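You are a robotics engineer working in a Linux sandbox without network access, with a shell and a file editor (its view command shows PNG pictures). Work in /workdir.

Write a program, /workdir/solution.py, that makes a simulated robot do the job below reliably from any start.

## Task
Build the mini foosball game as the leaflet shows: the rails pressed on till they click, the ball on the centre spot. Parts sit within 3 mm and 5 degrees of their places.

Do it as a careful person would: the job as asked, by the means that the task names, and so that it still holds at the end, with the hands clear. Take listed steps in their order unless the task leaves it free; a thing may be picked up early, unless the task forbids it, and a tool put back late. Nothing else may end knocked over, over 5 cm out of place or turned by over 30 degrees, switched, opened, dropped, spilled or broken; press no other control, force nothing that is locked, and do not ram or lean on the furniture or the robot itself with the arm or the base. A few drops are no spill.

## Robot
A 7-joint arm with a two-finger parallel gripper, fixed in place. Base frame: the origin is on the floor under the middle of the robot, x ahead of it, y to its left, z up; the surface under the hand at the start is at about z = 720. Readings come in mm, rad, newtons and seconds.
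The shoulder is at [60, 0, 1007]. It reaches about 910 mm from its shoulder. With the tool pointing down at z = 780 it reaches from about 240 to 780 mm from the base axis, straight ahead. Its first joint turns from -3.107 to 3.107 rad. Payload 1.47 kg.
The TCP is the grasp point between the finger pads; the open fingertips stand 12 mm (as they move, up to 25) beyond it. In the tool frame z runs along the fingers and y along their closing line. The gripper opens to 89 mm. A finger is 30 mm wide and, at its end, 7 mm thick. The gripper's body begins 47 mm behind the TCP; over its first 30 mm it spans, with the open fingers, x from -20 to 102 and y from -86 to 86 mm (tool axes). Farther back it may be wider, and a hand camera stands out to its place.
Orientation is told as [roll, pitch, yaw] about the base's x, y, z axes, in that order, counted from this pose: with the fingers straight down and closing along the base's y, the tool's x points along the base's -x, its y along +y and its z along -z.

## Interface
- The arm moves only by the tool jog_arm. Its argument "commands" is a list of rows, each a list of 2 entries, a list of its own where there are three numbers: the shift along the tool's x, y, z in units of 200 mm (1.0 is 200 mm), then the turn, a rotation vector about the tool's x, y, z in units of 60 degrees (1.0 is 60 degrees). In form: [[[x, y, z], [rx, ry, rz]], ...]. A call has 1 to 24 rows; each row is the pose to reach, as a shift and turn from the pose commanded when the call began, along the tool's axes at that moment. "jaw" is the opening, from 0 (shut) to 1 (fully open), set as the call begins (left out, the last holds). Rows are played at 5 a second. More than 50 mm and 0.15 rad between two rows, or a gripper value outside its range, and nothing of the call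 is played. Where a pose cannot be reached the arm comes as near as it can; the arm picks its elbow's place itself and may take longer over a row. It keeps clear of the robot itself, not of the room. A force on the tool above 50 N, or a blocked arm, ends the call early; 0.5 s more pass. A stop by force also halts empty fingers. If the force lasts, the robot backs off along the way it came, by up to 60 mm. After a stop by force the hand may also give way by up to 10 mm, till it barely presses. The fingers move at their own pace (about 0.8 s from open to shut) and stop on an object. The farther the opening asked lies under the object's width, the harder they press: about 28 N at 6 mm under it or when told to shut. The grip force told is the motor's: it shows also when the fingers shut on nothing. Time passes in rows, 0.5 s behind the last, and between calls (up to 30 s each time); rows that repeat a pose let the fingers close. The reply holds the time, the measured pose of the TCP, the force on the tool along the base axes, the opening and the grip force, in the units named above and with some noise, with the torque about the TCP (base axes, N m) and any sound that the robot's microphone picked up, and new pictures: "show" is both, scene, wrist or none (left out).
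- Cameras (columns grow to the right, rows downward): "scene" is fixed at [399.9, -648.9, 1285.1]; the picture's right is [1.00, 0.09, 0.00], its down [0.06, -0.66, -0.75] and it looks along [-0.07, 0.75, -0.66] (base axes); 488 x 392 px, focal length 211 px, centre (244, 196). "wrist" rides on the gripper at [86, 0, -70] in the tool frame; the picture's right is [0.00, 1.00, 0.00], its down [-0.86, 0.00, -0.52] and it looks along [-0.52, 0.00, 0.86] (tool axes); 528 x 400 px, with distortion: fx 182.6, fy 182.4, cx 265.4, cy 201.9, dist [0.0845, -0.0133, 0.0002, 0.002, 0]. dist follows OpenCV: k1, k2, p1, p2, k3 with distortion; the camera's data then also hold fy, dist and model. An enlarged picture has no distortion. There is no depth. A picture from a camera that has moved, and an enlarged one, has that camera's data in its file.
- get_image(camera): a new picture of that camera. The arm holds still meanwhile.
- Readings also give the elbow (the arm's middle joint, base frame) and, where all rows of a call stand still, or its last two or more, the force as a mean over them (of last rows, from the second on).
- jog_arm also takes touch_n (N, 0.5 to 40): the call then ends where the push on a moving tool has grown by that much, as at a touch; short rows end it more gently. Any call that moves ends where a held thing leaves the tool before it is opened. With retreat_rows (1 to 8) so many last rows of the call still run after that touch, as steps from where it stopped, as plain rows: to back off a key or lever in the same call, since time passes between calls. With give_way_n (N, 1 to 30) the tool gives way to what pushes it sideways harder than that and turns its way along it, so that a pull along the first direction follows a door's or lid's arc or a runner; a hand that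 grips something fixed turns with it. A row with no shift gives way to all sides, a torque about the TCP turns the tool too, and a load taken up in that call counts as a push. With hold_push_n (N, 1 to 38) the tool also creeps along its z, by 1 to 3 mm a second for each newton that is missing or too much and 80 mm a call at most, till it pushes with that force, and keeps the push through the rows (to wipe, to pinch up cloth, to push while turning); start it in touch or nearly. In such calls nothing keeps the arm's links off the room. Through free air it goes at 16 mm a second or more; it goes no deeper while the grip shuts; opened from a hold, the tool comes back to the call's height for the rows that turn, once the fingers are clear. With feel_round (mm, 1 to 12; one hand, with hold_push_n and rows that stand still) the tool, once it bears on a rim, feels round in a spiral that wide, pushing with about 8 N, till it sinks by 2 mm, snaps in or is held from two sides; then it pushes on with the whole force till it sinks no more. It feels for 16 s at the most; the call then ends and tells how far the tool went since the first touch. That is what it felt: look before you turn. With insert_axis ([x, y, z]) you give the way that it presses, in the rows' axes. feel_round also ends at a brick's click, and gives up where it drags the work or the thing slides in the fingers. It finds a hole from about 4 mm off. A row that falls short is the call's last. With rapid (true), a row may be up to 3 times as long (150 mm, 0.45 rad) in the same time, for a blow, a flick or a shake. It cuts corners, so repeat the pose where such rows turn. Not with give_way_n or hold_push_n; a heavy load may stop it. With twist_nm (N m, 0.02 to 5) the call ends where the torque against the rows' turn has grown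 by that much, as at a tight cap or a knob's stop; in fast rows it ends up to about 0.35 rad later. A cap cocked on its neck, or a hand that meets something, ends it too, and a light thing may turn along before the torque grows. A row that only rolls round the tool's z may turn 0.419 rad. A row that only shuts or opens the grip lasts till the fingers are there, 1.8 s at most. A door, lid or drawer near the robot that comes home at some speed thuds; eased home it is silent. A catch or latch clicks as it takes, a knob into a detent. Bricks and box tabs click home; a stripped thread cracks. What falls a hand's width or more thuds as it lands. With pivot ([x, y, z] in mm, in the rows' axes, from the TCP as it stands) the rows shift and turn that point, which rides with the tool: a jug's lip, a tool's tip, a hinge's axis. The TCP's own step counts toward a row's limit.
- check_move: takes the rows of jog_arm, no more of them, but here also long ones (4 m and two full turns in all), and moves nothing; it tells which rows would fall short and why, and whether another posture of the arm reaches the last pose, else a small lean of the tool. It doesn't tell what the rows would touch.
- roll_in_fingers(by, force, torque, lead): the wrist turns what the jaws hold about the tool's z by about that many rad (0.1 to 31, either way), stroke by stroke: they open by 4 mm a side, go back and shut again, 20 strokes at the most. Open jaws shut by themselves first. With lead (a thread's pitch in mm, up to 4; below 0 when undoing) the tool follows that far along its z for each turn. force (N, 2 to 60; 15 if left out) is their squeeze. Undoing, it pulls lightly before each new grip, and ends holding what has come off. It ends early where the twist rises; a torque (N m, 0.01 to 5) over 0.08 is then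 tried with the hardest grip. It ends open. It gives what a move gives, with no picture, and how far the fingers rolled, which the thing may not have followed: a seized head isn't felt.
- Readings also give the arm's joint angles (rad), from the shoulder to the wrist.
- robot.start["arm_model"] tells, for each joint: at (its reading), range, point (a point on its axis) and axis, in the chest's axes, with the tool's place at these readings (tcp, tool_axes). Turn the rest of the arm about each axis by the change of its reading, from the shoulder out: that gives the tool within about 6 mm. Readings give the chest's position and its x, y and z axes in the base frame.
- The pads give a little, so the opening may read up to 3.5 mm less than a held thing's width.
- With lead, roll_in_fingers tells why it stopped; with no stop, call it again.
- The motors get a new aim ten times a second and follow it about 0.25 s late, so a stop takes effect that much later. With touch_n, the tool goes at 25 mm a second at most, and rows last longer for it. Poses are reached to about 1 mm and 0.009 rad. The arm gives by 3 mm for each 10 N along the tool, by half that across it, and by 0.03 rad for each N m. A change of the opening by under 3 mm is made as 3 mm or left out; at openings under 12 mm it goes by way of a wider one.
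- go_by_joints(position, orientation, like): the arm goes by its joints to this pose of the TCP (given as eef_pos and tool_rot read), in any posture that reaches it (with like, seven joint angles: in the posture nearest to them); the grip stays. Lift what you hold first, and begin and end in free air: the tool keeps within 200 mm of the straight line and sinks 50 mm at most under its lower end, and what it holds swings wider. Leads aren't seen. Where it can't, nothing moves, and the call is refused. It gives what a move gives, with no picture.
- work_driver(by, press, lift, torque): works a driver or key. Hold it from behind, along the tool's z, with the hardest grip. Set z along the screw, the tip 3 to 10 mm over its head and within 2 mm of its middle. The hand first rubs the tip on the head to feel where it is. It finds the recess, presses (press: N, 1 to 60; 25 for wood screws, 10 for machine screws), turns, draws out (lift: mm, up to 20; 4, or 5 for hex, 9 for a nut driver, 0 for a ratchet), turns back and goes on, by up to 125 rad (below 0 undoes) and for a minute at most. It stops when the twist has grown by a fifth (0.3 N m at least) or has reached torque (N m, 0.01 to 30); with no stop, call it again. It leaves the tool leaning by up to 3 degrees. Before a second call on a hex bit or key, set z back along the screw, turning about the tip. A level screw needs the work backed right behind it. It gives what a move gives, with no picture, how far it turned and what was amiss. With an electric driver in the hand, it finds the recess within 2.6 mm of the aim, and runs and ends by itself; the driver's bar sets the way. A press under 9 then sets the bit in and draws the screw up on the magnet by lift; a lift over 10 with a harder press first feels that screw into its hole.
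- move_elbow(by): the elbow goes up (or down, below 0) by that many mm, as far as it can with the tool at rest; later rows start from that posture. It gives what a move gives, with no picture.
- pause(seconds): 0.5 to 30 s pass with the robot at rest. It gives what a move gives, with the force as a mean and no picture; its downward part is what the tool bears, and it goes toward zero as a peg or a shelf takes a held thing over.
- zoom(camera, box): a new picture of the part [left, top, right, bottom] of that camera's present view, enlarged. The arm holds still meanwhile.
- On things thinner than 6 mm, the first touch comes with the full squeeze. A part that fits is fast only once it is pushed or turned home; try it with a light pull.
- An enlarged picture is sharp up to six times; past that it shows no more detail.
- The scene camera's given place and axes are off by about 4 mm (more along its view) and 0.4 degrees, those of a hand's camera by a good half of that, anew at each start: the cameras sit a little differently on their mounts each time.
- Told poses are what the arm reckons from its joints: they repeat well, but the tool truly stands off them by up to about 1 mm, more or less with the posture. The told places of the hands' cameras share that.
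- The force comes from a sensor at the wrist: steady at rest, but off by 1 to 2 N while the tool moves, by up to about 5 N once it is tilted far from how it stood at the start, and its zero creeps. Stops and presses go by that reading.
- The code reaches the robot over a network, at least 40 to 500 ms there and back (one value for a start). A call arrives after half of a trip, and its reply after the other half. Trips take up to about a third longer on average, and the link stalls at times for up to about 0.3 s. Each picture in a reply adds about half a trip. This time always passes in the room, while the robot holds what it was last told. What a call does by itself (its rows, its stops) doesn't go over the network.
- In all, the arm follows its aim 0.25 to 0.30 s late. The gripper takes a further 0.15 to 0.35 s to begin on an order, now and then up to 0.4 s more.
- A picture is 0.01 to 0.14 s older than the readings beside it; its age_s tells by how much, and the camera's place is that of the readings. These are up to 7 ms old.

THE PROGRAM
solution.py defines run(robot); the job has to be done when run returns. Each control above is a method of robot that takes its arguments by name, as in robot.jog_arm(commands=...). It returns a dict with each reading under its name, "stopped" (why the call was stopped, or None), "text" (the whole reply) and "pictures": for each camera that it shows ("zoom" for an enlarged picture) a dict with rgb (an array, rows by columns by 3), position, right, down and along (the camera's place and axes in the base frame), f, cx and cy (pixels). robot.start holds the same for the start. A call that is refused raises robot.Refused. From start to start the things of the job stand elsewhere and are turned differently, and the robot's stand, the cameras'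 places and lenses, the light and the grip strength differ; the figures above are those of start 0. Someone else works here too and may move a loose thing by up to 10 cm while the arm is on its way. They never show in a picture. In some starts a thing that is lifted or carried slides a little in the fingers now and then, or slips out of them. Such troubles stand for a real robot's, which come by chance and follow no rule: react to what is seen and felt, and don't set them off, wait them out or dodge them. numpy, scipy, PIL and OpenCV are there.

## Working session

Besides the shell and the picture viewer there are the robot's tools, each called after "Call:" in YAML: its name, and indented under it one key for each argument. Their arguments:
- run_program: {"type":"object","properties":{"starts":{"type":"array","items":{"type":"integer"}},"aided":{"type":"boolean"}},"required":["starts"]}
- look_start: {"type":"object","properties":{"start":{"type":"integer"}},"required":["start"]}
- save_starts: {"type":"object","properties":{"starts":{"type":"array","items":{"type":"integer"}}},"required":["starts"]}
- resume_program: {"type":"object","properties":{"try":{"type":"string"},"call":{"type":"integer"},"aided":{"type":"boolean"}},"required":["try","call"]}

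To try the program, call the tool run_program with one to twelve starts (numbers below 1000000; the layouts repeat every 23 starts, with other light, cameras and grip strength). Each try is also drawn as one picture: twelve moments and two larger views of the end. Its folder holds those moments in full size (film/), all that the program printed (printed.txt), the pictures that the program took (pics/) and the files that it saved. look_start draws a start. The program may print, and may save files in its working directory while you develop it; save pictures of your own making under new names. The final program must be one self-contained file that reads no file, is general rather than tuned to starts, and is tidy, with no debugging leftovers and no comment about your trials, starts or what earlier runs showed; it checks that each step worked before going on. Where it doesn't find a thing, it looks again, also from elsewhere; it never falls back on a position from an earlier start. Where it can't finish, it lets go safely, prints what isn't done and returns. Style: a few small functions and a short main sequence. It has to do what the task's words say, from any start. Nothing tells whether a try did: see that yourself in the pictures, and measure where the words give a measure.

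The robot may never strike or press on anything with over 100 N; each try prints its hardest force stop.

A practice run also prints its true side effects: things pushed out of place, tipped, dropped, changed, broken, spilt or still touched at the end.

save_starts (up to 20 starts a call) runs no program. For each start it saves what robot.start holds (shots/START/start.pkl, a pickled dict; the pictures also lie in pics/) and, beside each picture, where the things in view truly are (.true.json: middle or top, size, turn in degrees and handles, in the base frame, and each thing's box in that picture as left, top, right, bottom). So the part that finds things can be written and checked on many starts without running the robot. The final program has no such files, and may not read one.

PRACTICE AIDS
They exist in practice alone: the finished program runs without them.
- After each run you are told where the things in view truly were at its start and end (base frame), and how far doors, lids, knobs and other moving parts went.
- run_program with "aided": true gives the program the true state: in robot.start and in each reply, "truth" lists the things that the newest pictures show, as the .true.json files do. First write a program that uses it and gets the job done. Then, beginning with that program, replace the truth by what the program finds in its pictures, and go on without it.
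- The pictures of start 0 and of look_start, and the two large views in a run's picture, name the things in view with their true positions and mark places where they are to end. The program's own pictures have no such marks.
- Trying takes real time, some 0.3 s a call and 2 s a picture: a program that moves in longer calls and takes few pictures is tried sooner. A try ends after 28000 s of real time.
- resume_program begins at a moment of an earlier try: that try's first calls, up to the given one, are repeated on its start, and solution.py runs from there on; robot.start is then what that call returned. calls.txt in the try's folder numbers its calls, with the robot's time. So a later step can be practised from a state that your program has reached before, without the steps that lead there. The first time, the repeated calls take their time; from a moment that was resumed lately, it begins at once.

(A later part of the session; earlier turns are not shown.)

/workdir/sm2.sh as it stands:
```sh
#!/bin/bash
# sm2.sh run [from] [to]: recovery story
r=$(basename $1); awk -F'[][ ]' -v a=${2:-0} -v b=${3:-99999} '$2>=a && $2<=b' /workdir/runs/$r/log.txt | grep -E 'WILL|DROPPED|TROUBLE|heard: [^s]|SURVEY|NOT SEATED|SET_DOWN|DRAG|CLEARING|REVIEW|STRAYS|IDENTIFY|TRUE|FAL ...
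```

Call:
run_program:
  starts: [200,201,202,203,204,205,206,207,208,209,210,211]
  aided: false

```text
start 200: the program ran to its end; ended at 1020 s after 590 calls; force stops 0; side effects: none; picture: runs/030_start200/film.png
truly, at the start (base frame, mm): game board middle [525.0, 207.0, 732.0], turned -88.0 degrees; corner post middle [358.0, 504.0, 762.0], turned -75.0 degrees; corner post middle [305.0, 267.0, 762.0], turned -113.0 degrees; corner post middle [300.0, 64.0, 762.0], turned 51.0 degrees; corner post middle [315.0, 130.0, 762.0], turned -44.0 degrees; side wall middle [467.0, -26.0, 754.0], turned -2.0 degrees; red goal wall middle [374.0, 99.0, 750.0], turned -91.0 degrees; side wall middle [465.0, -70.0, 754.0], turned -2.0 degrees; blue goal wall middle [378.0, 340.0, 750.0], turned -86.0 degrees; red two-player rod middle [548.0, 524.0, 758.0], turned -68.0 degrees; blue three-player rod middle [568.0, 590.0, 758.0], turned 112.0 degrees; red three-player rod middle [508.0, 624.0, 758.0], turned -68.0 degrees; blue two-player rod middle [608.0, 490.0, 758.0], turned 112.0 degrees; small ball middle [325.0, 592.0, 734.0], turned -64.0 degrees; long rail middle [419.0, -118.0, 728.0], turned -1.0 degrees; short rail middle [394.0, -223.0, 728.0], turned 0.0 degrees
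truly, at the end (base frame, mm): game board middle [525.0, 207.0, 732.0], turned -88.0 degrees; corner post middle [432.0, 351.0, 770.0], turned -87.0 degrees; corner post middle [618.0, 64.0, 770.0], turned -178.0 degrees; corner post middle [606.0, 358.0, 770.0], turned 92.0 degrees; corner post middle [444.0, 57.0, 770.0], turned -88.0 degrees; side wall middle [612.0, 211.0, 774.0], turned 93.0 degrees; red goal wall middle [518.0, 365.0, 774.0], turned 2.0 degrees; side wall middle [438.0, 204.0, 774.0], turned 92.0 degrees; blue goal wall middle [532.0, 50.0, 774.0], turned -178.0 degrees; red two-player rod middle [499.0, 312.0, 776.0], turned -88.0 degrees; blue three-player rod middle [545.0, 244.0, 776.0], turned 92.0 degrees; red three-player rod middle [505.0, 172.0, 776.0], turned -88.0 degrees; blue two-player rod middle [552.0, 104.0, 776.0], turned 92.0 degrees; small ball middle [525.0, 207.0, 753.0], turned -92.0 degrees; long rail middle [612.0, 211.0, 804.0], turned 93.0 degrees; short rail middle [531.0, 60.0, 804.0], turned 2.0 degrees

start 201: the program ran to its end; ended at 1123 s after 590 calls; force stops 0; side effects: none; picture: runs/030_start201/film.png
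truly, at the start (base frame, mm): game board middle [516.0, 46.0, 732.0], turned -88.0 degrees; corner post middle [346.0, 428.0, 762.0], turned 113.0 degrees; corner post middle [316.0, -60.0, 762.0], turned -170.0 degrees; corner post middle [287.0, 156.0, 762.0], turned -80.0 degrees; corner post middle [291.0, -126.0, 762.0], turned -35.0 degrees; side wall middle [473.0, -181.0, 754.0], turned 1.0 degrees; red goal wall middle [371.0, -53.0, 750.0], turned -89.0 degrees; side wall middle [474.0, -225.0, 754.0], turned 1.0 degrees; blue goal wall middle [357.0, 195.0, 750.0], turned -100.0 degrees; red two-player rod middle [511.0, 384.0, 758.0], turned -103.0 degrees; blue three-player rod middle [566.0, 427.0, 758.0], turned 77.0 degrees; red three-player rod middle [622.0, 505.0, 747.0], turned 81.0 degrees; blue two-player rod middle [541.0, 322.0, 758.0], turned 77.0 degrees; small ball middle [349.0, 499.0, 734.0], turned -87.0 degrees; long rail middle [430.0, -265.0, 728.0], turned 0.0 degrees; short rail middle [349.0, -377.0, 728.0], turned -180.0 degrees
truly, at the end (base frame, mm): game board middle [517.0, 46.0, 732.0], turned -88.0 degrees; corner post middle [609.0, -98.0, 770.0], turned 2.0 degrees; corner post middle [435.0, -104.0, 770.0], turned -178.0 degrees; corner post middle [424.0, 190.0, 770.0], turned -88.0 degrees; corner post middle [598.0, 196.0, 770.0], turned 2.0 degrees; side wall middle [604.0, 49.0, 774.0], turned 92.0 degrees; red goal wall middle [511.0, 204.0, 774.0], turned 2.0 degrees; side wall middle [430.0, 43.0, 774.0], turned 92.0 degrees; blue goal wall middle [522.0, -112.0, 774.0], turned -178.0 degrees; red two-player rod middle [492.0, 150.0, 776.0], turned -88.0 degrees; blue three-player rod middle [537.0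, 82.0, 776.0], turned 92.0 degrees; red three-player rod middle [497.0, 10.0, 776.0], turned -88.0 degrees; blue two-player rod middle [543.0, -58.0, 776.0], turned 92.0 degrees; small ball middle [517.0, 46.0, 753.0], turned -145.0 degrees; long rail middle [604.0, 49.0, 804.0], turned 92.0 degrees; short rail middle [511.0, 193.0, 804.0], turned -178.0 degrees

start 202: the program ran to its end; ended at 1483 s after 756 calls; force stops 0; side effects: none; picture: runs/030_start202/film.png
truly, at the start (base frame, mm): game board middle [512.0, 4.0, 732.0], turned -87.0 degrees; corner post middle [306.0, 177.0, 762.0], turned 77.0 degrees; corner post middle [300.0, -244.0, 762.0], turned -82.0 degrees; corner post middle [292.0, -165.0, 762.0], turned -158.0 degrees; corner post middle [330.0, 257.0, 762.0], turned -171.0 degrees; side wall middle [484.0, -228.0, 754.0], turned -1.0 degrees; red goal wall middle [352.0, -88.0, 750.0], turned -85.0 degrees; side wall middle [484.0, -272.0, 754.0], turned -1.0 degrees; blue goal wall middle [361.0, 117.0, 750.0], turned -91.0 degrees; red two-player rod middle [490.0, 326.0, 758.0], turned -94.0 degrees; blue three-player rod middle [537.0, 377.0, 758.0], turned 86.0 degrees; red three-player rod middle [498.0, 434.0, 758.0], turned -94.0 degrees; blue two-player rod middle [529.0, 269.0, 758.0], turned 86.0 degrees; small ball middle [301.0, 377.0, 734.0], turned -90.0 degrees; long rail middle [472.0, -321.0, 728.0], turned -1.0 degrees; short rail middle [409.0, -434.0, 728.0], turned 176.0 degrees
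truly, at the end (base frame, mm): game board middle [512.0, 4.0, 732.0], turned -87.0 degrees; corner post middle [432.0, -147.0, 770.0], turned 3.0 degrees; corner post middle [606.0, -139.0, 770.0], turned -87.0 degrees; corner post middle [419.0, 147.0, 770.0], turned -87.0 degrees; corner post middle [593.0, 155.0, 770.0], turned 3.0 degrees; side wall middle [600.0, 9.0, 774.0], turned 93.0 degrees; red goal wall middle [505.0, 162.0, 774.0], turned 3.0 degrees; side wall middle [426.0, 0.0, 774.0], turned 93.0 degrees; blue goal wall middle [520.0, -153.0, 774.0], turned -178.0 degrees; red two-player rod middle [486.0, 108.0, 776.0], turned -87.0 degrees; blue three-player rod middle [533.0, 41.0, 776.0], turned 93.0 degrees; red three-player rod middle [493.0, -32.0, 776.0], turned -87.0 degrees; blue two-player rod middle [539.0, -99.0, 776.0], turned 93.0 degrees; small ball middle [512.0, 4.0, 753.0], turned -147.0 degrees; long rail middle [600.0, 9.0, 804.0], turned 93.0 degrees; short rail middle [506.0, 151.0, 804.0], turned -177.0 degrees

start 203: the program ran to its end; ended at 1226 s after 624 calls; force stops 0; side effects: none; picture: runs/030_start203/film.png
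truly, at the start (base frame, mm): game board middle [365.0, 447.0, 732.0], turned -51.0 degrees; corner post middle [149.0, 354.0, 762.0], turned -73.0 degrees; corner post middle [72.0, 477.0, 762.0], turned -85.0 degrees; corner post middle [266.0, 216.0, 762.0], turned 84.0 degrees; corner post middle [315.0, 155.0, 762.0], turned 177.0 degrees; side wall middle [493.0, 251.0, 754.0], turned 47.0 degrees; red goal wall middle [292.0, 260.0, 750.0], turned -43.0 degrees; side wall middle [525.0, 221.0, 754.0], turned 47.0 degrees; blue goal wall middle [180.0, 403.0, 750.0], turned -51.0 degrees; red two-player rod middle [126.0, 639.0, 758.0], turned -59.0 degrees; blue three-player rod middle [135.0, 707.0, 758.0], turned 121.0 degrees; red three-player rod middle [70.0, 731.0, 758.0], turned -59.0 degrees; blue two-player rod middle [191.0, 615.0, 758.0], turned 121.0 degrees; long rail middle [524.0, 162.0, 728.0], turned 45.0 degrees; short rail middle [611.0, 83.0, 728.0], turned -129.0 degrees; long rail middle [546.0, 121.0, 728.0], turned 41.0 degrees
truly, at the end (base frame, mm): game board middle [365.0, 447.0, 732.0], turned -51.0 degrees; corner post middle [525.0, 386.0, 770.0], turned -141.0 degrees; corner post middle [389.0, 277.0, 770.0], turned -142.0 degrees; corner post middle [341.0, 616.0, 770.0], turned 129.0 degrees; corner post middle [205.0, 507.0, 770.0], turned -141.0 degrees; side wall middle [433.0, 501.0, 774.0], turned 129.0 degrees; red goal wall middle [266.0, 570.0, 774.0], turned 39.0 degrees; side wall middle [297.0, 393.0, 774.0], turned 129.0 degrees; blue goal wall middle [463.0, 323.0, 774.0], turned -141.0 degrees; red two-player rod middle [282.0, 515.0, 776.0], turned -51.0 degrees; blue three-player rod middle [359.0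, 488.0, 776.0], turned 129.0 degrees; red three-player rod middle [371.0, 406.0, 776.0], turned -51.0 degrees; blue two-player rod middle [447.0, 379.0, 776.0], turned 129.0 degrees; small ball middle [365.0, 447.0, 753.0], turned -117.0 degrees; long rail middle [433.0, 501.0, 804.0], turned -51.0 degrees; short rail middle [272.0, 562.0, 804.0], turned -141.0 degrees

start 204: the program ran to its end; ended at 1000 s after 593 calls; force stops 0; side effects: none; picture: runs/030_start204/film.png
truly, at the start (base frame, mm): game board middle [420.0, 422.0, 732.0], turned -44.0 degrees; corner post middle [70.0, 424.0, 762.0], turned 97.0 degrees; corner post middle [338.0, 158.0, 762.0], turned -59.0 degrees; corner post middle [180.0, 292.0, 762.0], turned 73.0 degrees; corner post middle [458.0, 65.0, 762.0], turned -93.0 degrees; side wall middle [550.0, 235.0, 754.0], turned 45.0 degrees; red goal wall middle [350.0, 236.0, 750.0], turned -36.0 degrees; side wall middle [581.0, 204.0, 754.0], turned 45.0 degrees; blue goal wall middle [199.0, 384.0, 750.0], turned 119.0 degrees; red two-player rod middle [181.0, 634.0, 758.0], turned -61.0 degrees; blue three-player rod middle [193.0, 702.0, 758.0], turned 119.0 degrees; red three-player rod middle [171.0, 775.0, 751.0], turned 126.0 degrees; blue two-player rod middle [245.0, 607.0, 758.0], turned 119.0 degrees; long rail middle [624.0, 176.0, 728.0], turned 50.0 degrees; short rail middle [554.0, -42.0, 728.0], turned 160.0 degrees; long rail middle [692.0, 146.0, 728.0], turned 42.0 degrees
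truly, at the end (base frame, mm): game board middle [420.0, 422.0, 732.0], turned -44.0 degrees; corner post middle [465.0, 257.0, 770.0], turned 46.0 degrees; corner post middle [376.0, 587.0, 770.0], turned -44.0 degrees; corner post middle [586.0, 382.0, 770.0], turned 46.0 degrees; corner post middle [254.0, 462.0, 770.0], turned -44.0 degrees; side wall middle [481.0, 484.0, 774.0], turned 136.0 degrees; red goal wall middle [307.0, 531.0, 774.0], turned 46.0 degrees; side wall middle [360.0, 359.0, 774.0], turned 136.0 degrees; blue goal wall middle [533.0, 311.0, 774.0], turned -134.0 degrees; red two-player rod middle [331.0, 480.0, 776.0], turned -44.0 degrees; blue three-player rod middle [410.0, 462.0, 776.0], turned 136.0 degrees; red three-player rod middle [430.0, 382.0, 776.0], turned -44.0 degrees; blue two-player rod middle [510.0, 364.0, 776.0], turned 136.0 degrees; small ball middle [420.0, 422.0, 753.0], turned -89.0 degrees; long rail middle [481.0, 484.0, 804.0], turned 136.0 degrees; short rail middle [314.0, 524.0, 804.0], turned -134.0 degrees

start 205: the program ran to its end; ended at 1136 s after 645 calls; force stops 0; side effects: none; picture: runs/030_start205/film.png
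truly, at the start (base frame, mm): game board middle [395.0, 480.0, 732.0], turned -50.0 degrees; corner post middle [133.0, 451.0, 762.0], turned -60.0 degrees; corner post middle [248.0, 322.0, 762.0], turned -166.0 degrees; corner post middle [345.0, 242.0, 762.0], turned -130.0 degrees; corner post middle [424.0, 130.0, 762.0], turned 102.0 degrees; side wall middle [528.0, 297.0, 754.0], turned 45.0 degrees; red goal wall middle [353.0, 300.0, 750.0], turned -44.0 degrees; side wall middle [559.0, 266.0, 754.0], turned 45.0 degrees; blue goal wall middle [218.0, 437.0, 750.0], turned -45.0 degrees; red two-player rod middle [170.0, 668.0, 758.0], turned -52.0 degrees; blue three-player rod middle [171.0, 737.0, 758.0], turned 128.0 degrees; red three-player rod middle [142.0, 828.0, 747.0], turned -40.0 degrees; blue two-player rod middle [238.0, 652.0, 758.0], turned 128.0 degrees; long rail middle [579.0, 229.0, 728.0], turned -134.0 degrees; short rail middle [618.0, 84.0, 728.0], turned 37.0 degrees; long rail middle [595.0, 155.0, 728.0], turned 45.0 degrees
truly, at the end (base frame, mm): game board middle [395.0, 480.0, 732.0], turned -50.0 degrees; corner post middle [367.0, 649.0, 770.0], turned -50.0 degrees; corner post middle [234.0, 537.0, 770.0], turned -140.0 degrees; corner post middle [556.0, 424.0, 770.0], turned -50.0 degrees; corner post middle [423.0, 312.0, 770.0], turned 130.0 degrees; side wall middle [462.0, 536.0, 774.0], turned 130.0 degrees; red goal wall middle [293.0, 601.0, 774.0], turned 40.0 degrees; side wall middle [329.0, 424.0, 774.0], turned 130.0 degrees; blue goal wall middle [496.0, 359.0, 774.0], turned -140.0 degrees; red two-player rod middle [312.0, 546.0, 776.0], turned -50.0 degrees; blue three-player rod middle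 [390.0, 521.0, 776.0], turned 130.0 degrees; red three-player rod middle [401.0, 439.0, 776.0], turned -50.0 degrees; blue two-player rod middle [480.0, 414.0, 776.0], turned 130.0 degrees; small ball middle [395.0, 480.0, 753.0], turned -60.0 degrees; long rail middle [462.0, 536.0, 804.0], turned -50.0 degrees; short rail middle [300.0, 593.0, 804.0], turned 40.0 degrees

start 206: the program ran to its end; ended at 1074 s after 597 calls; force stops 0; side effects: none; picture: runs/030_start206/film.png
truly, at the start (base frame, mm): game board middle [356.0, 434.0, 732.0], turned -48.0 degrees; corner post middle [122.0, 501.0, 762.0], turned -38.0 degrees; corner post middle [170.0, 330.0, 762.0], turned 5.0 degrees; corner post middle [364.0, 92.0, 762.0], turned -126.0 degrees; corner post middle [58.0, 516.0, 762.0], turned -25.0 degrees; side wall middle [507.0, 256.0, 754.0], turned 40.0 degrees; red goal wall middle [299.0, 253.0, 750.0], turned -51.0 degrees; side wall middle [536.0, 223.0, 754.0], turned 40.0 degrees; blue goal wall middle [183.0, 402.0, 750.0], turned -45.0 degrees; red two-player rod middle [175.0, 688.0, 758.0], turned -39.0 degrees; blue three-player rod middle [160.0, 755.0, 758.0], turned 141.0 degrees; red three-player rod middle [91.0, 755.0, 758.0], turned -39.0 degrees; blue two-player rod middle [244.0, 687.0, 758.0], turned 141.0 degrees; small ball middle [-90.0, 611.0, 734.0], turned -68.0 degrees; long rail middle [522.0, 136.0, 728.0], turned 46.0 degrees; short rail middle [549.0, 38.0, 728.0], turned 47.0 degrees
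truly, at the end (base frame, mm): game board middle [356.0, 434.0, 732.0], turned -48.0 degrees; corner post middle [193.0, 485.0, 770.0], turned -48.0 degrees; corner post middle [390.0, 267.0, 770.0], turned -48.0 degrees; corner post middle [520.0, 384.0, 770.0], turned -138.0 degrees; corner post middle [322.0, 602.0, 770.0], turned -48.0 degrees; side wall middle [421.0, 493.0, 774.0], turned 132.0 degrees; red goal wall middle [250.0, 551.0, 774.0], turned 42.0 degrees; side wall middle [292.0, 376.0, 774.0], turned 132.0 degrees; blue goal wall middle [461.0, 317.0, 774.0], turned -138.0 degrees; red two-player rod middle [270.0, 498.0, 776.0], turned -48.0 degrees; blue three-player rod middle [349.0, 475.0, 776.0], turned 132.0 degrees; red three-player rod middle [364.0, 394.0, 776.0], turned -48.0 degrees; blue two-player rod middle [443.0, 371.0, 776.0], turned 132.0 degrees; small ball middle [356.0, 434.0, 753.0], turned -117.0 degrees; long rail middle [421.0, 493.0, 804.0], turned 132.0 degrees; short rail middle [257.0, 543.0, 804.0], turned 42.0 degrees

start 207: the program ran to its end; ended at 1256 s after 594 calls; force stops 0; side effects: none; picture: runs/030_start207/film.png
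truly, at the start (base frame, mm): game board middle [551.0, 156.0, 732.0], turned -83.0 degrees; corner post middle [366.0, 381.0, 762.0], turned -63.0 degrees; corner post middle [300.0, 31.0, 762.0], turned -37.0 degrees; corner post middle [394.0, 175.0, 762.0], turned 71.0 degrees; corner post middle [300.0, -44.0, 762.0], turned -98.0 degrees; side wall middle [485.0, -69.0, 754.0], turned 1.0 degrees; red goal wall middle [370.0, 50.0, 750.0], turned -90.0 degrees; side wall middle [485.0, -113.0, 754.0], turned 1.0 degrees; blue goal wall middle [323.0, 257.0, 750.0], turned -86.0 degrees; red two-player rod middle [522.0, 452.0, 758.0], turned -86.0 degrees; blue three-player rod middle [561.0, 509.0, 758.0], turned 94.0 degrees; red three-player rod middle [514.0, 560.0, 758.0], turned -86.0 degrees; blue two-player rod middle [568.0, 401.0, 758.0], turned 94.0 degrees; small ball middle [318.0, 573.0, 734.0], turned -109.0 degrees; long rail middle [426.0, -172.0, 728.0], turned 4.0 degrees; short rail middle [400.0, -250.0, 728.0], turned 3.0 degrees
truly, at the end (base frame, mm): game board middle [551.0, 156.0, 732.0], turned -83.0 degrees; corner post middle [446.0, 291.0, 770.0], turned -82.0 degrees; corner post middle [619.0, 313.0, 770.0], turned 7.0 degrees; corner post middle [656.0, 21.0, 770.0], turned 7.0 degrees; corner post middle [483.0, -1.0, 770.0], turned -83.0 degrees; side wall middle [637.0, 166.0, 774.0], turned 97.0 degrees; red goal wall middle [531.0, 313.0, 774.0], turned 7.0 degrees; side wall middle [464.0, 145.0, 774.0], turned 97.0 degrees; blue goal wall middle [570.0, -1.0, 774.0], turned -173.0 degrees; red two-player rod middle [517.0, 257.0, 776.0], turned -83.0 degrees; blue three-player rod middle [567.0, 193.0, 776.0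], turned 97.0 degrees; red three-player rod middle [533.0, 118.0, 776.0], turned -83.0 degrees; blue two-player rod middle [586.0, 55.0, 776.0], turned 97.0 degrees; small ball middle [551.0, 156.0, 753.0], turned -162.0 degrees; long rail middle [464.0, 145.0, 804.0], turned 97.0 degrees; short rail middle [569.0, 10.0, 804.0], turned 7.0 degrees

start 208: the program ran to its end; ended at 1326 s after 634 calls; force stops 0; side effects: none; picture: runs/030_start208/film.png
truly, at the start (base frame, mm): game board middle [470.0, 533.0, 732.0], turned -41.0 degrees; corner post middle [311.0, 403.0, 762.0], turned -16.0 degrees; corner post middle [410.0, 193.0, 762.0], turned 78.0 degrees; corner post middle [177.0, 497.0, 762.0], turned -176.0 degrees; corner post middle [352.0, 308.0, 762.0], turned 43.0 degrees; side wall middle [562.0, 295.0, 754.0], turned 45.0 degrees; red goal wall middle [435.0, 334.0, 750.0], turned -54.0 degrees; side wall middle [593.0, 264.0, 754.0], turned 45.0 degrees; blue goal wall middle [289.0, 504.0, 750.0], turned -43.0 degrees; red two-player rod middle [203.0, 664.0, 758.0], turned -44.0 degrees; blue three-player rod middle [195.0, 732.0, 758.0], turned 136.0 degrees; red three-player rod middle [126.0, 739.0, 758.0], turned -44.0 degrees; blue two-player rod middle [272.0, 657.0, 758.0], turned 136.0 degrees; small ball middle [-28.0, 704.0, 734.0], turned -25.0 degrees; long rail middle [742.0, 302.0, 728.0], turned 39.0 degrees; short rail middle [596.0, 135.0, 728.0], turned 28.0 degrees
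truly, at the end (base frame, mm): game board middle [437.0, 489.0, 732.0], turned -41.0 degrees; corner post middle [491.0, 327.0, 770.0], turned -41.0 degrees; corner post middle [605.0, 459.0, 770.0], turned -131.0 degrees; corner post middle [383.0, 652.0, 770.0], turned -131.0 degrees; corner post middle [268.0, 520.0, 770.0], turned 49.0 degrees; side wall middle [494.0, 555.0, 774.0], turned 139.0 degrees; red goal wall middle [317.0, 592.0, 774.0], turned 49.0 degrees; side wall middle [379.0, 424.0, 774.0], turned 139.0 degrees; blue goal wall middle [556.0, 386.0, 774.0], turned -131.0 degrees; red two-player rod middle [343.0, 543.0, 776.0], turned -41.0 degrees; blue three-player rod middle [425.0, 529.0, 776.0], turned 139.0 degrees; red three-player rod middle [449.0, 451.0, 776.0], turned -41.0 degrees; blue two-player rod middle [531.0, 438.0, 776.0], turned 139.0 degrees; small ball middle [437.0, 489.0, 753.0], turned -36.0 degrees; long rail middle [494.0, 555.0, 804.0], turned 139.0 degrees; short rail middle [325.0, 585.0, 804.0], turned 49.0 degrees

start 209: the program ran to its end; ended at 1395 s after 701 calls; force stops 0; side effects: none; picture: runs/030_start209/film.png
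truly, at the start (base frame, mm): game board middle [513.0, 160.0, 732.0], turned -92.0 degrees; corner post middle [316.0, 331.0, 762.0], turned -13.0 degrees; corner post middle [298.0, 383.0, 762.0], turned 1.0 degrees; corner post middle [333.0, -115.0, 762.0], turned -129.0 degrees; corner post middle [296.0, -44.0, 762.0], turned 119.0 degrees; side wall middle [534.0, -59.0, 754.0], turned -2.0 degrees; red goal wall middle [347.0, 47.0, 750.0], turned 86.0 degrees; side wall middle [533.0, -103.0, 754.0], turned -2.0 degrees; blue goal wall middle [364.0, 255.0, 750.0], turned -90.0 degrees; red two-player rod middle [479.0, 478.0, 758.0], turned -100.0 degrees; blue three-player rod middle [531.0, 523.0, 758.0], turned 80.0 degrees; red three-player rod middle [498.0, 584.0, 758.0], turned -100.0 degrees; blue two-player rod middle [511.0, 417.0, 758.0], turned 80.0 degrees; long rail middle [441.0, -175.0, 728.0], turned -3.0 degrees; short rail middle [375.0, -257.0, 728.0], turned 0.0 degrees; long rail middle [432.0, -220.0, 728.0], turned 1.0 degrees
truly, at the end (base frame, mm): game board middle [513.0, 160.0, 732.0], turned -92.0 degrees; corner post middle [596.0, 10.0, 770.0], turned -92.0 degrees; corner post middle [421.0, 16.0, 770.0], turned -92.0 degrees; corner post middle [605.0, 304.0, 770.0], turned 178.0 degrees; corner post middle [431.0, 310.0, 770.0], turned 178.0 degrees; side wall middle [600.0, 158.0, 774.0], turned 88.0 degrees; red goal wall middle [518.0, 318.0, 774.0], turned -2.0 degrees; side wall middle [426.0, 163.0, 774.0], turned 88.0 degrees; blue goal wall middle [507.0, 2.0, 774.0], turned 178.0 degrees; red two-player rod middle [496.0, 266.0, 776.0], turned -91.0 degrees; blue three-player rod middle [536.0, 195.0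, 776.0], turned 88.0 degrees; red three-player rod middle [491.0, 126.0, 776.0], turned -92.0 degrees; blue two-player rod middle [531.0, 55.0, 776.0], turned 89.0 degrees; small ball middle [513.0, 160.0, 753.0], turned -163.0 degrees; long rail middle [600.0, 158.0, 804.0], turned 88.0 degrees; short rail middle [508.0, 13.0, 804.0], turned -2.0 degrees

start 210: the program ran to its end; ended at 1590 s after 781 calls; force stops 0; side effects: none; picture: runs/030_start210/film.png
truly, at the start (base frame, mm): game board middle [521.0, 94.0, 732.0], turned -88.0 degrees; corner post middle [283.0, 276.0, 762.0], turned 151.0 degrees; corner post middle [319.0, 226.0, 762.0], turned 119.0 degrees; corner post middle [304.0, 41.0, 762.0], turned -153.0 degrees; corner post middle [311.0, -35.0, 762.0], turned 127.0 degrees; side wall middle [506.0, -124.0, 754.0], turned 3.0 degrees; red goal wall middle [377.0, 13.0, 750.0], turned -87.0 degrees; side wall middle [509.0, -168.0, 754.0], turned 3.0 degrees; blue goal wall middle [374.0, 200.0, 750.0], turned -86.0 degrees; red two-player rod middle [474.0, 379.0, 758.0], turned -90.0 degrees; blue three-player rod middle [517.0, 433.0, 758.0], turned 90.0 degrees; red three-player rod middle [473.0, 487.0, 758.0], turned -90.0 degrees; blue two-player rod middle [517.0, 325.0, 758.0], turned 90.0 degrees; small ball middle [357.0, 561.0, 734.0], turned -107.0 degrees; long rail middle [415.0, -219.0, 728.0], turned 1.0 degrees; short rail middle [378.0, -300.0, 728.0], turned 179.0 degrees
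truly, at the end (base frame, mm): game board middle [522.0, 94.0, 732.0], turned -88.0 degrees; corner post middle [439.0, -55.0, 770.0], turned 92.0 degrees; corner post middle [605.0, 244.0, 770.0], turned -88.0 degrees; corner post middle [613.0, -50.0, 770.0], turned -178.0 degrees; corner post middle [430.0, 239.0, 770.0], turned 2.0 degrees; side wall middle [609.0, 97.0, 774.0], turned 92.0 degrees; red goal wall middle [517.0, 252.0, 774.0], turned 2.0 degrees; side wall middle [435.0, 92.0, 774.0], turned 92.0 degrees; blue goal wall middle [525.0, -63.0, 774.0], turned -178.0 degrees; red two-player rod middle [498.0, 199.0, 776.0], turned -88.0 degrees; blue three-player rod middle [543.0, 130.0, 776.0], turned 92.0 degrees; red three-player rod middle [502.0, 58.0, 776.0], turned -88.0 degrees; blue two-player rod middle [547.0, -10.0, 776.0], turned 91.0 degrees; small ball middle [522.0, 94.0, 753.0], turned -165.0 degrees; long rail middle [609.0, 97.0, 804.0], turned 92.0 degrees; short rail middle [517.0, 241.0, 804.0], turned -178.0 degrees

start 211: the program ran to its end; ended at 2024 s after 730 calls; force stops 0; side effects: none; picture: runs/030_start211/film.png
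truly, at the start (base frame, mm): game board middle [636.0, 109.0, 732.0], turned -90.0 degrees; corner post middle [471.0, 314.0, 762.0], turned -119.0 degrees; corner post middle [389.0, 280.0, 762.0], turned -101.0 degrees; corner post middle [438.0, 9.0, 762.0], turned 73.0 degrees; corner post middle [442.0, -78.0, 762.0], turned -3.0 degrees; side wall middle [631.0, -111.0, 754.0], turned 0.0 degrees; red goal wall middle [488.0, 2.0, 750.0], turned -93.0 degrees; side wall middle [631.0, -155.0, 754.0], turned 0.0 degrees; blue goal wall middle [438.0, 158.0, 750.0], turned -89.0 degrees; red two-player rod middle [634.0, 402.0, 758.0], turned -72.0 degrees; blue three-player rod middle [658.0, 466.0, 758.0], turned 108.0 degrees; red three-player rod middle [600.0, 504.0, 758.0], turned -72.0 degrees; blue two-player rod middle [755.0, 385.0, 758.0], turned 103.0 degrees; small ball middle [410.0, 494.0, 734.0], turned -90.0 degrees; long rail middle [552.0, -212.0, 728.0], turned 5.0 degrees; short rail middle [511.0, -297.0, 728.0], turned 1.0 degrees
truly, at the end (base frame, mm): game board middle [636.0, 109.0, 732.0], turned -90.0 degrees; corner post middle [724.0, -37.0, 770.0], turned -180.0 degrees; corner post middle [723.0, 257.0, 770.0], turned -90.0 degrees; corner post middle [549.0, 256.0, 770.0], turned 90.0 degrees; corner post middle [550.0, -39.0, 770.0], turned 0.0 degrees; side wall middle [724.0, 110.0, 774.0], turned 90.0 degrees; red goal wall middle [636.0, 266.0, 774.0], turned 0.0 degrees; side wall middle [549.0, 108.0, 774.0], turned 90.0 degrees; blue goal wall middle [638.0, -48.0, 774.0], turned -179.0 degrees; red two-player rod middle [613.0, 215.0, 776.0], turned -89.0 degrees; blue three-player rod middle [658.0, 145.0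, 776.0], turned 91.0 degrees; red three-player rod middle [615.0, 75.0, 776.0], turned -89.0 degrees; blue two-player rod middle [616.0, 4.0, 776.0], turned -89.0 degrees; long rail middle [552.0, -212.0, 728.0], turned 5.0 degrees; short rail middle [511.0, -297.0, 728.0], turned 1.0 degrees; long rail middle [584.0, -259.0, 728.0], turned 3.0 degrees
Stopped: the arm did not get there. Not done: blue 2-player rod, long rail, long rail, short rail, short rail, ball.
```

```bash
cd /workdir; ls runs/030_start200 | grep -v '^v0\|near' ; W=190 ./sm2.sh 030_start211; for s in 200 201 202 203 204 205 206 207 208 209 210; do echo "== $s snaps $(grep -c 'heard:.*snap' runs/030_start$s/log.txt)"; W=150 ./sm2.sh 030_start$s | grep -v 'STRAYS \[\]\|missing \[\]\|FALLEN\|TRUE\|END'; done
```

```text
calls.txt
film
film.png
fits.pkl
log.txt
pics
printed.txt
solution.py
[52 112] FALLEN blue 2-player rod 0.43(739 380 776)(-0.3 0 1.0) 0.41(739 380 776)(-0.3 0 1.0) 0.29(740 379 774)(-0.3 -0.2 0.9)
[52 112] SURVEY missing []
[382 782] IDENTIFY blue 2-player rod 1 (739.2 379.6 776.0)(-0.31 0.02 0.95)
[382 782] CLEARING blue 2-player rod (0 0 0)
[386 809] short
[386 809] TROUBLE in grasp the arm did not get there
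[388 812] short
[401 846] FALLEN blue 2-player rod 0.12(736 384 793)(-0.4 0.4 -0.8) 0.06(753 389 815)(-0.6 -0.2 0.8) 0.05(760 388 896)(-0.9 0.5 0) 0.04(770 387 890)(-0.9 0.3 0.4) 0.04(818 461 853)(-0.9 -0.5
[411 908] IDENTIFY blue 2-player rod 3 (737.2 378.5 771.9)(-0.24 0.05 0.97)
[422 959] short
[422 959] TROUBLE in set_down the arm did not get there
[424 961] short
[436 986] FALLEN blue 2-player rod 0.53(635 3 788)(0 0 1.0) 0.53(635 3 788)(0 0 1.0) 0.29(634 -0 779)(0.1 -0.1 1.0) 0.27(634 5 778)(0.1 0.1 1.0) 0.21(635 -1 793)(-0.1 0.4 0.9)
[446 1049] IDENTIFY blue 2-player rod 3 (634.6 3.3 787.6)(0 -0.01 1.00)
[457 1093] SET_DOWN blue 2-player rod done
[466 1118] IDENTIFY blue 2-player rod 1 (636.7 4.1 787.7)(0 0 1.00)
[477 1162] SET_DOWN blue 2-player rod done
[486 1186] IDENTIFY blue 2-player rod 1 (636.5 3.9 787.5)(0 0 1.00)
[497 1230] SET_DOWN blue 2-player rod done
[506 1254] IDENTIFY blue 2-player rod 1 (636.5 3.0 787.4)(0 0 1.00)
[517 1299] SET_DOWN blue 2-player rod done
[526 1323] IDENTIFY blue 2-player rod 1 (637.3 3.8 787.2)(0 -0.01 1.00)
[537 1367] SET_DOWN blue 2-player rod done
[546 1392] IDENTIFY blue 2-player rod 1 (636.2 3.6 787.5)(0 0 1.00)
[557 1436] SET_DOWN blue 2-player rod done
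[566 1460] IDENTIFY blue 2-player rod 1 (636.9 3.9 787.4)(0 -0.01 1.00)
[577 1505] SET_DOWN blue 2-player rod done
[586 1529] IDENTIFY blue 2-player rod 1 (637.1 3.9 787.4)(0 -0.01 1.00)
[597 1573] SET_DOWN blue 2-player rod done
[606 1598] IDENTIFY blue 2-player rod 1 (636.2 3.4 787.8)(0 0 1.00)
[617 1642] SET_DOWN blue 2-player rod done
[626 1666] IDENTIFY blue 2-player rod 1 (636.7 3.8 787.5)(0 -0.01 1.00)
[637 1710] SET_DOWN blue 2-player rod done
[646 1734] IDENTIFY blue 2-player rod 1 (636.4 4.4 787.7)(0 -0.01 1.00)
[657 1777] SET_DOWN blue 2-player rod done
[666 1802] IDENTIFY blue 2-player rod 1 (636.9 4.6 787.5)(0 -0.01 1.00)
[677 1845] SET_DOWN blue 2-player rod done
[686 1870] IDENTIFY blue 2-player rod 1 (637.4 3.5 787.5)(0 0 1.00)
[697 1914] SET_DOWN blue 2-player rod done
[706 1938] IDENTIFY blue 2-player rod 1 (636.4 3.6 787.3)(0 0 1.00)
[717 1983] SET_DOWN blue 2-player rod done
[726 2008] IDENTIFY blue 2-player rod 1 (637.0 3.9 787.5)(0 -0.01 1.00)
[730 2024] END cpu 491 views 200
== 200 snaps 4
== 201 snaps 4
== 202 snaps 4
[90 201] (523.0 189.4 909.6) stopped in row 19: the held thing left the tool; the commanded pose is now the measured one
[90 201] TROUBLE in insert it slipped out of the fingers
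[115 278] IDENTIFY corner post 3 (430.1 218.3 732.4)(1.00 0.01 0)
[115 278] CLEARING corner post (-35 35 0)
[123 313] DRAG corner post done
[131 334] IDENTIFY corner post 1 (467.0 251.0 732.4)(1.00 0 0)
[143 377] SET_DOWN corner post done
[151 395] IDENTIFY corner post 1 (514.9 -37.1 756.5)(1.00 0 0)
[164 441] SET_DOWN corner post done
[172 461] IDENTIFY corner post 1 (513.7 4.2 744.6)(0 0 1.00)
[483 947] (508.1 -378.7 858.1) stopped in row 7: the held thing left the tool; the commanded pose is now the measured one
[483 947] TROUBLE in insert it slipped out of the fingers
[509 1025] IDENTIFY long rail 3 (466.6 -377.9 720.9)(0 -0.02 1.00)
[617 1208] TROUBLE in grasp it is not where it was
[643 1286] IDENTIFY short rail 2 (342.8 -385.9 720.8)(0 0.01 1.00)
== 203 snaps 4
[136 295] (416.0 404.5 908.5) stopped in row 21: the held thing left the tool; the commanded pose is now the measured one
[136 295] TROUBLE in insert it slipped out of the fingers
[161 367] IDENTIFY corner post 3 (362.3 405.8 743.9)(0 0 1.00)
== 204 snaps 4
== 205 snaps 4
[312 549] SET_DOWN red 3-player rod done
[321 572] IDENTIFY red 3-player rod 1 (373.7 507.8 787.2)(0 -0.01 1.00)
[506 873] TROUBLE in grasp it is not where it was
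[531 947] IDENTIFY short rail 3 (577.3 116.2 720.7)(-0.01 -0.01 1.00)
== 206 snaps 4
== 207 snaps 4
== 208 snaps 4
[198 453] SET_DOWN red goal wall done
[210 484] SET_DOWN blue goal wall done
[455 953] INSPECT long rail (0.61 0.77 4.25)(2.13 -0.63 0.14) 0.7 NOT SEATED
[463 974] IDENTIFY long rail 1 (379.2 424.2 797.3)(0 -0.01 1.00)
== 209 snaps 4
[86 192] (334.0 -115.4 891.9) stopped in row 5: the held thing left the tool; the commanded pose is now the measured one
[86 192] TROUBLE in insert it slipped out of the fingers
[116 282] IDENTIFY corner post 3 (338.8 -127.3 732.0)(1.00 0 0.01)
[116 282] CLEARING corner post (-13 -48 0)
[123 314] DRAG corner post done
[132 339] IDENTIFY corner post 1 (291.4 -112.7 732.3)(1.00 -0.01 0)
[132 339] CLEARING corner post (0 0 0)
[141 380] (514.4 165.5 896.1) stopped in row 13: the held thing left the tool; the commanded pose is now the measured one
[141 380] TROUBLE in set_down it slipped out of the fingers
[167 452] IDENTIFY corner post 2 (472.6 190.8 755.7)(0 1.00 0)
[177 486] SET_DOWN corner post done
[186 511] IDENTIFY corner post 1 (512.0 116.7 756.0)(1.00 0 0)
[197 548] SET_DOWN corner post done
[207 577] IDENTIFY corner post 1 (513.3 160.6 744.3)(0 0 1.00)
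== 210 snaps 4
[57 148] (310.7 -34.2 898.9) stopped in row 6: the held thing left the tool; the commanded pose is now the measured one
[57 148] TROUBLE in insert it slipped out of the fingers
[73 177] REVIEW red goal wall (366 13 720) (372 13 720) (0 0 1.0)
[83 221] IDENTIFY corner post 3 (328.7 -28.7 726.2)(-0.52 0 0.86)
[83 221] CLEARING corner post (-15 -20 0)
[91 248] DRAG corner post done
[100 271] IDENTIFY corner post 1
[113 299] REVIEW red goal wall (372 13 720) (378 13 720) (0 0 1.0)
[123 345] IDENTIFY corner post 3 (291.6 -37.2 732.0)(1.00 0 0)
[135 389] SET_DOWN corner post done
[143 409] IDENTIFY corner post 1 (520.2 95.9 744.1)(0 0 1.00)
[177 476] (481.7 249.5 908.4) stopped in row 16: the held thing left the tool; the commanded pose is now the measured one
[177 476] TROUBLE in insert it slipped out of the fingers
[202 548] IDENTIFY corner post 3 (333.8 295.2 732.3)(1.00 0 0)
[202 548] CLEARING corner post (0 0 0)
[214 597] SET_DOWN corner post done
[222 615] IDENTIFY corner post 1 (519.6 137.0 756.4)(1.00 0 0)
[233 652] SET_DOWN corner post done
[243 680] IDENTIFY corner post 1 (520.2 93.1 744.1)(0 0 1.00)
[499 1081] (493.9 433.5 877.4) stopped in row 5: the held thing left the tool; the commanded pose is now the measured one
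[499 1081] TROUBLE in insert it slipped out of the fingers
[524 1171] IDENTIFY blue 3-player rod 3 (494.5 433.3 769.6)(0 0.01 1.00)
```

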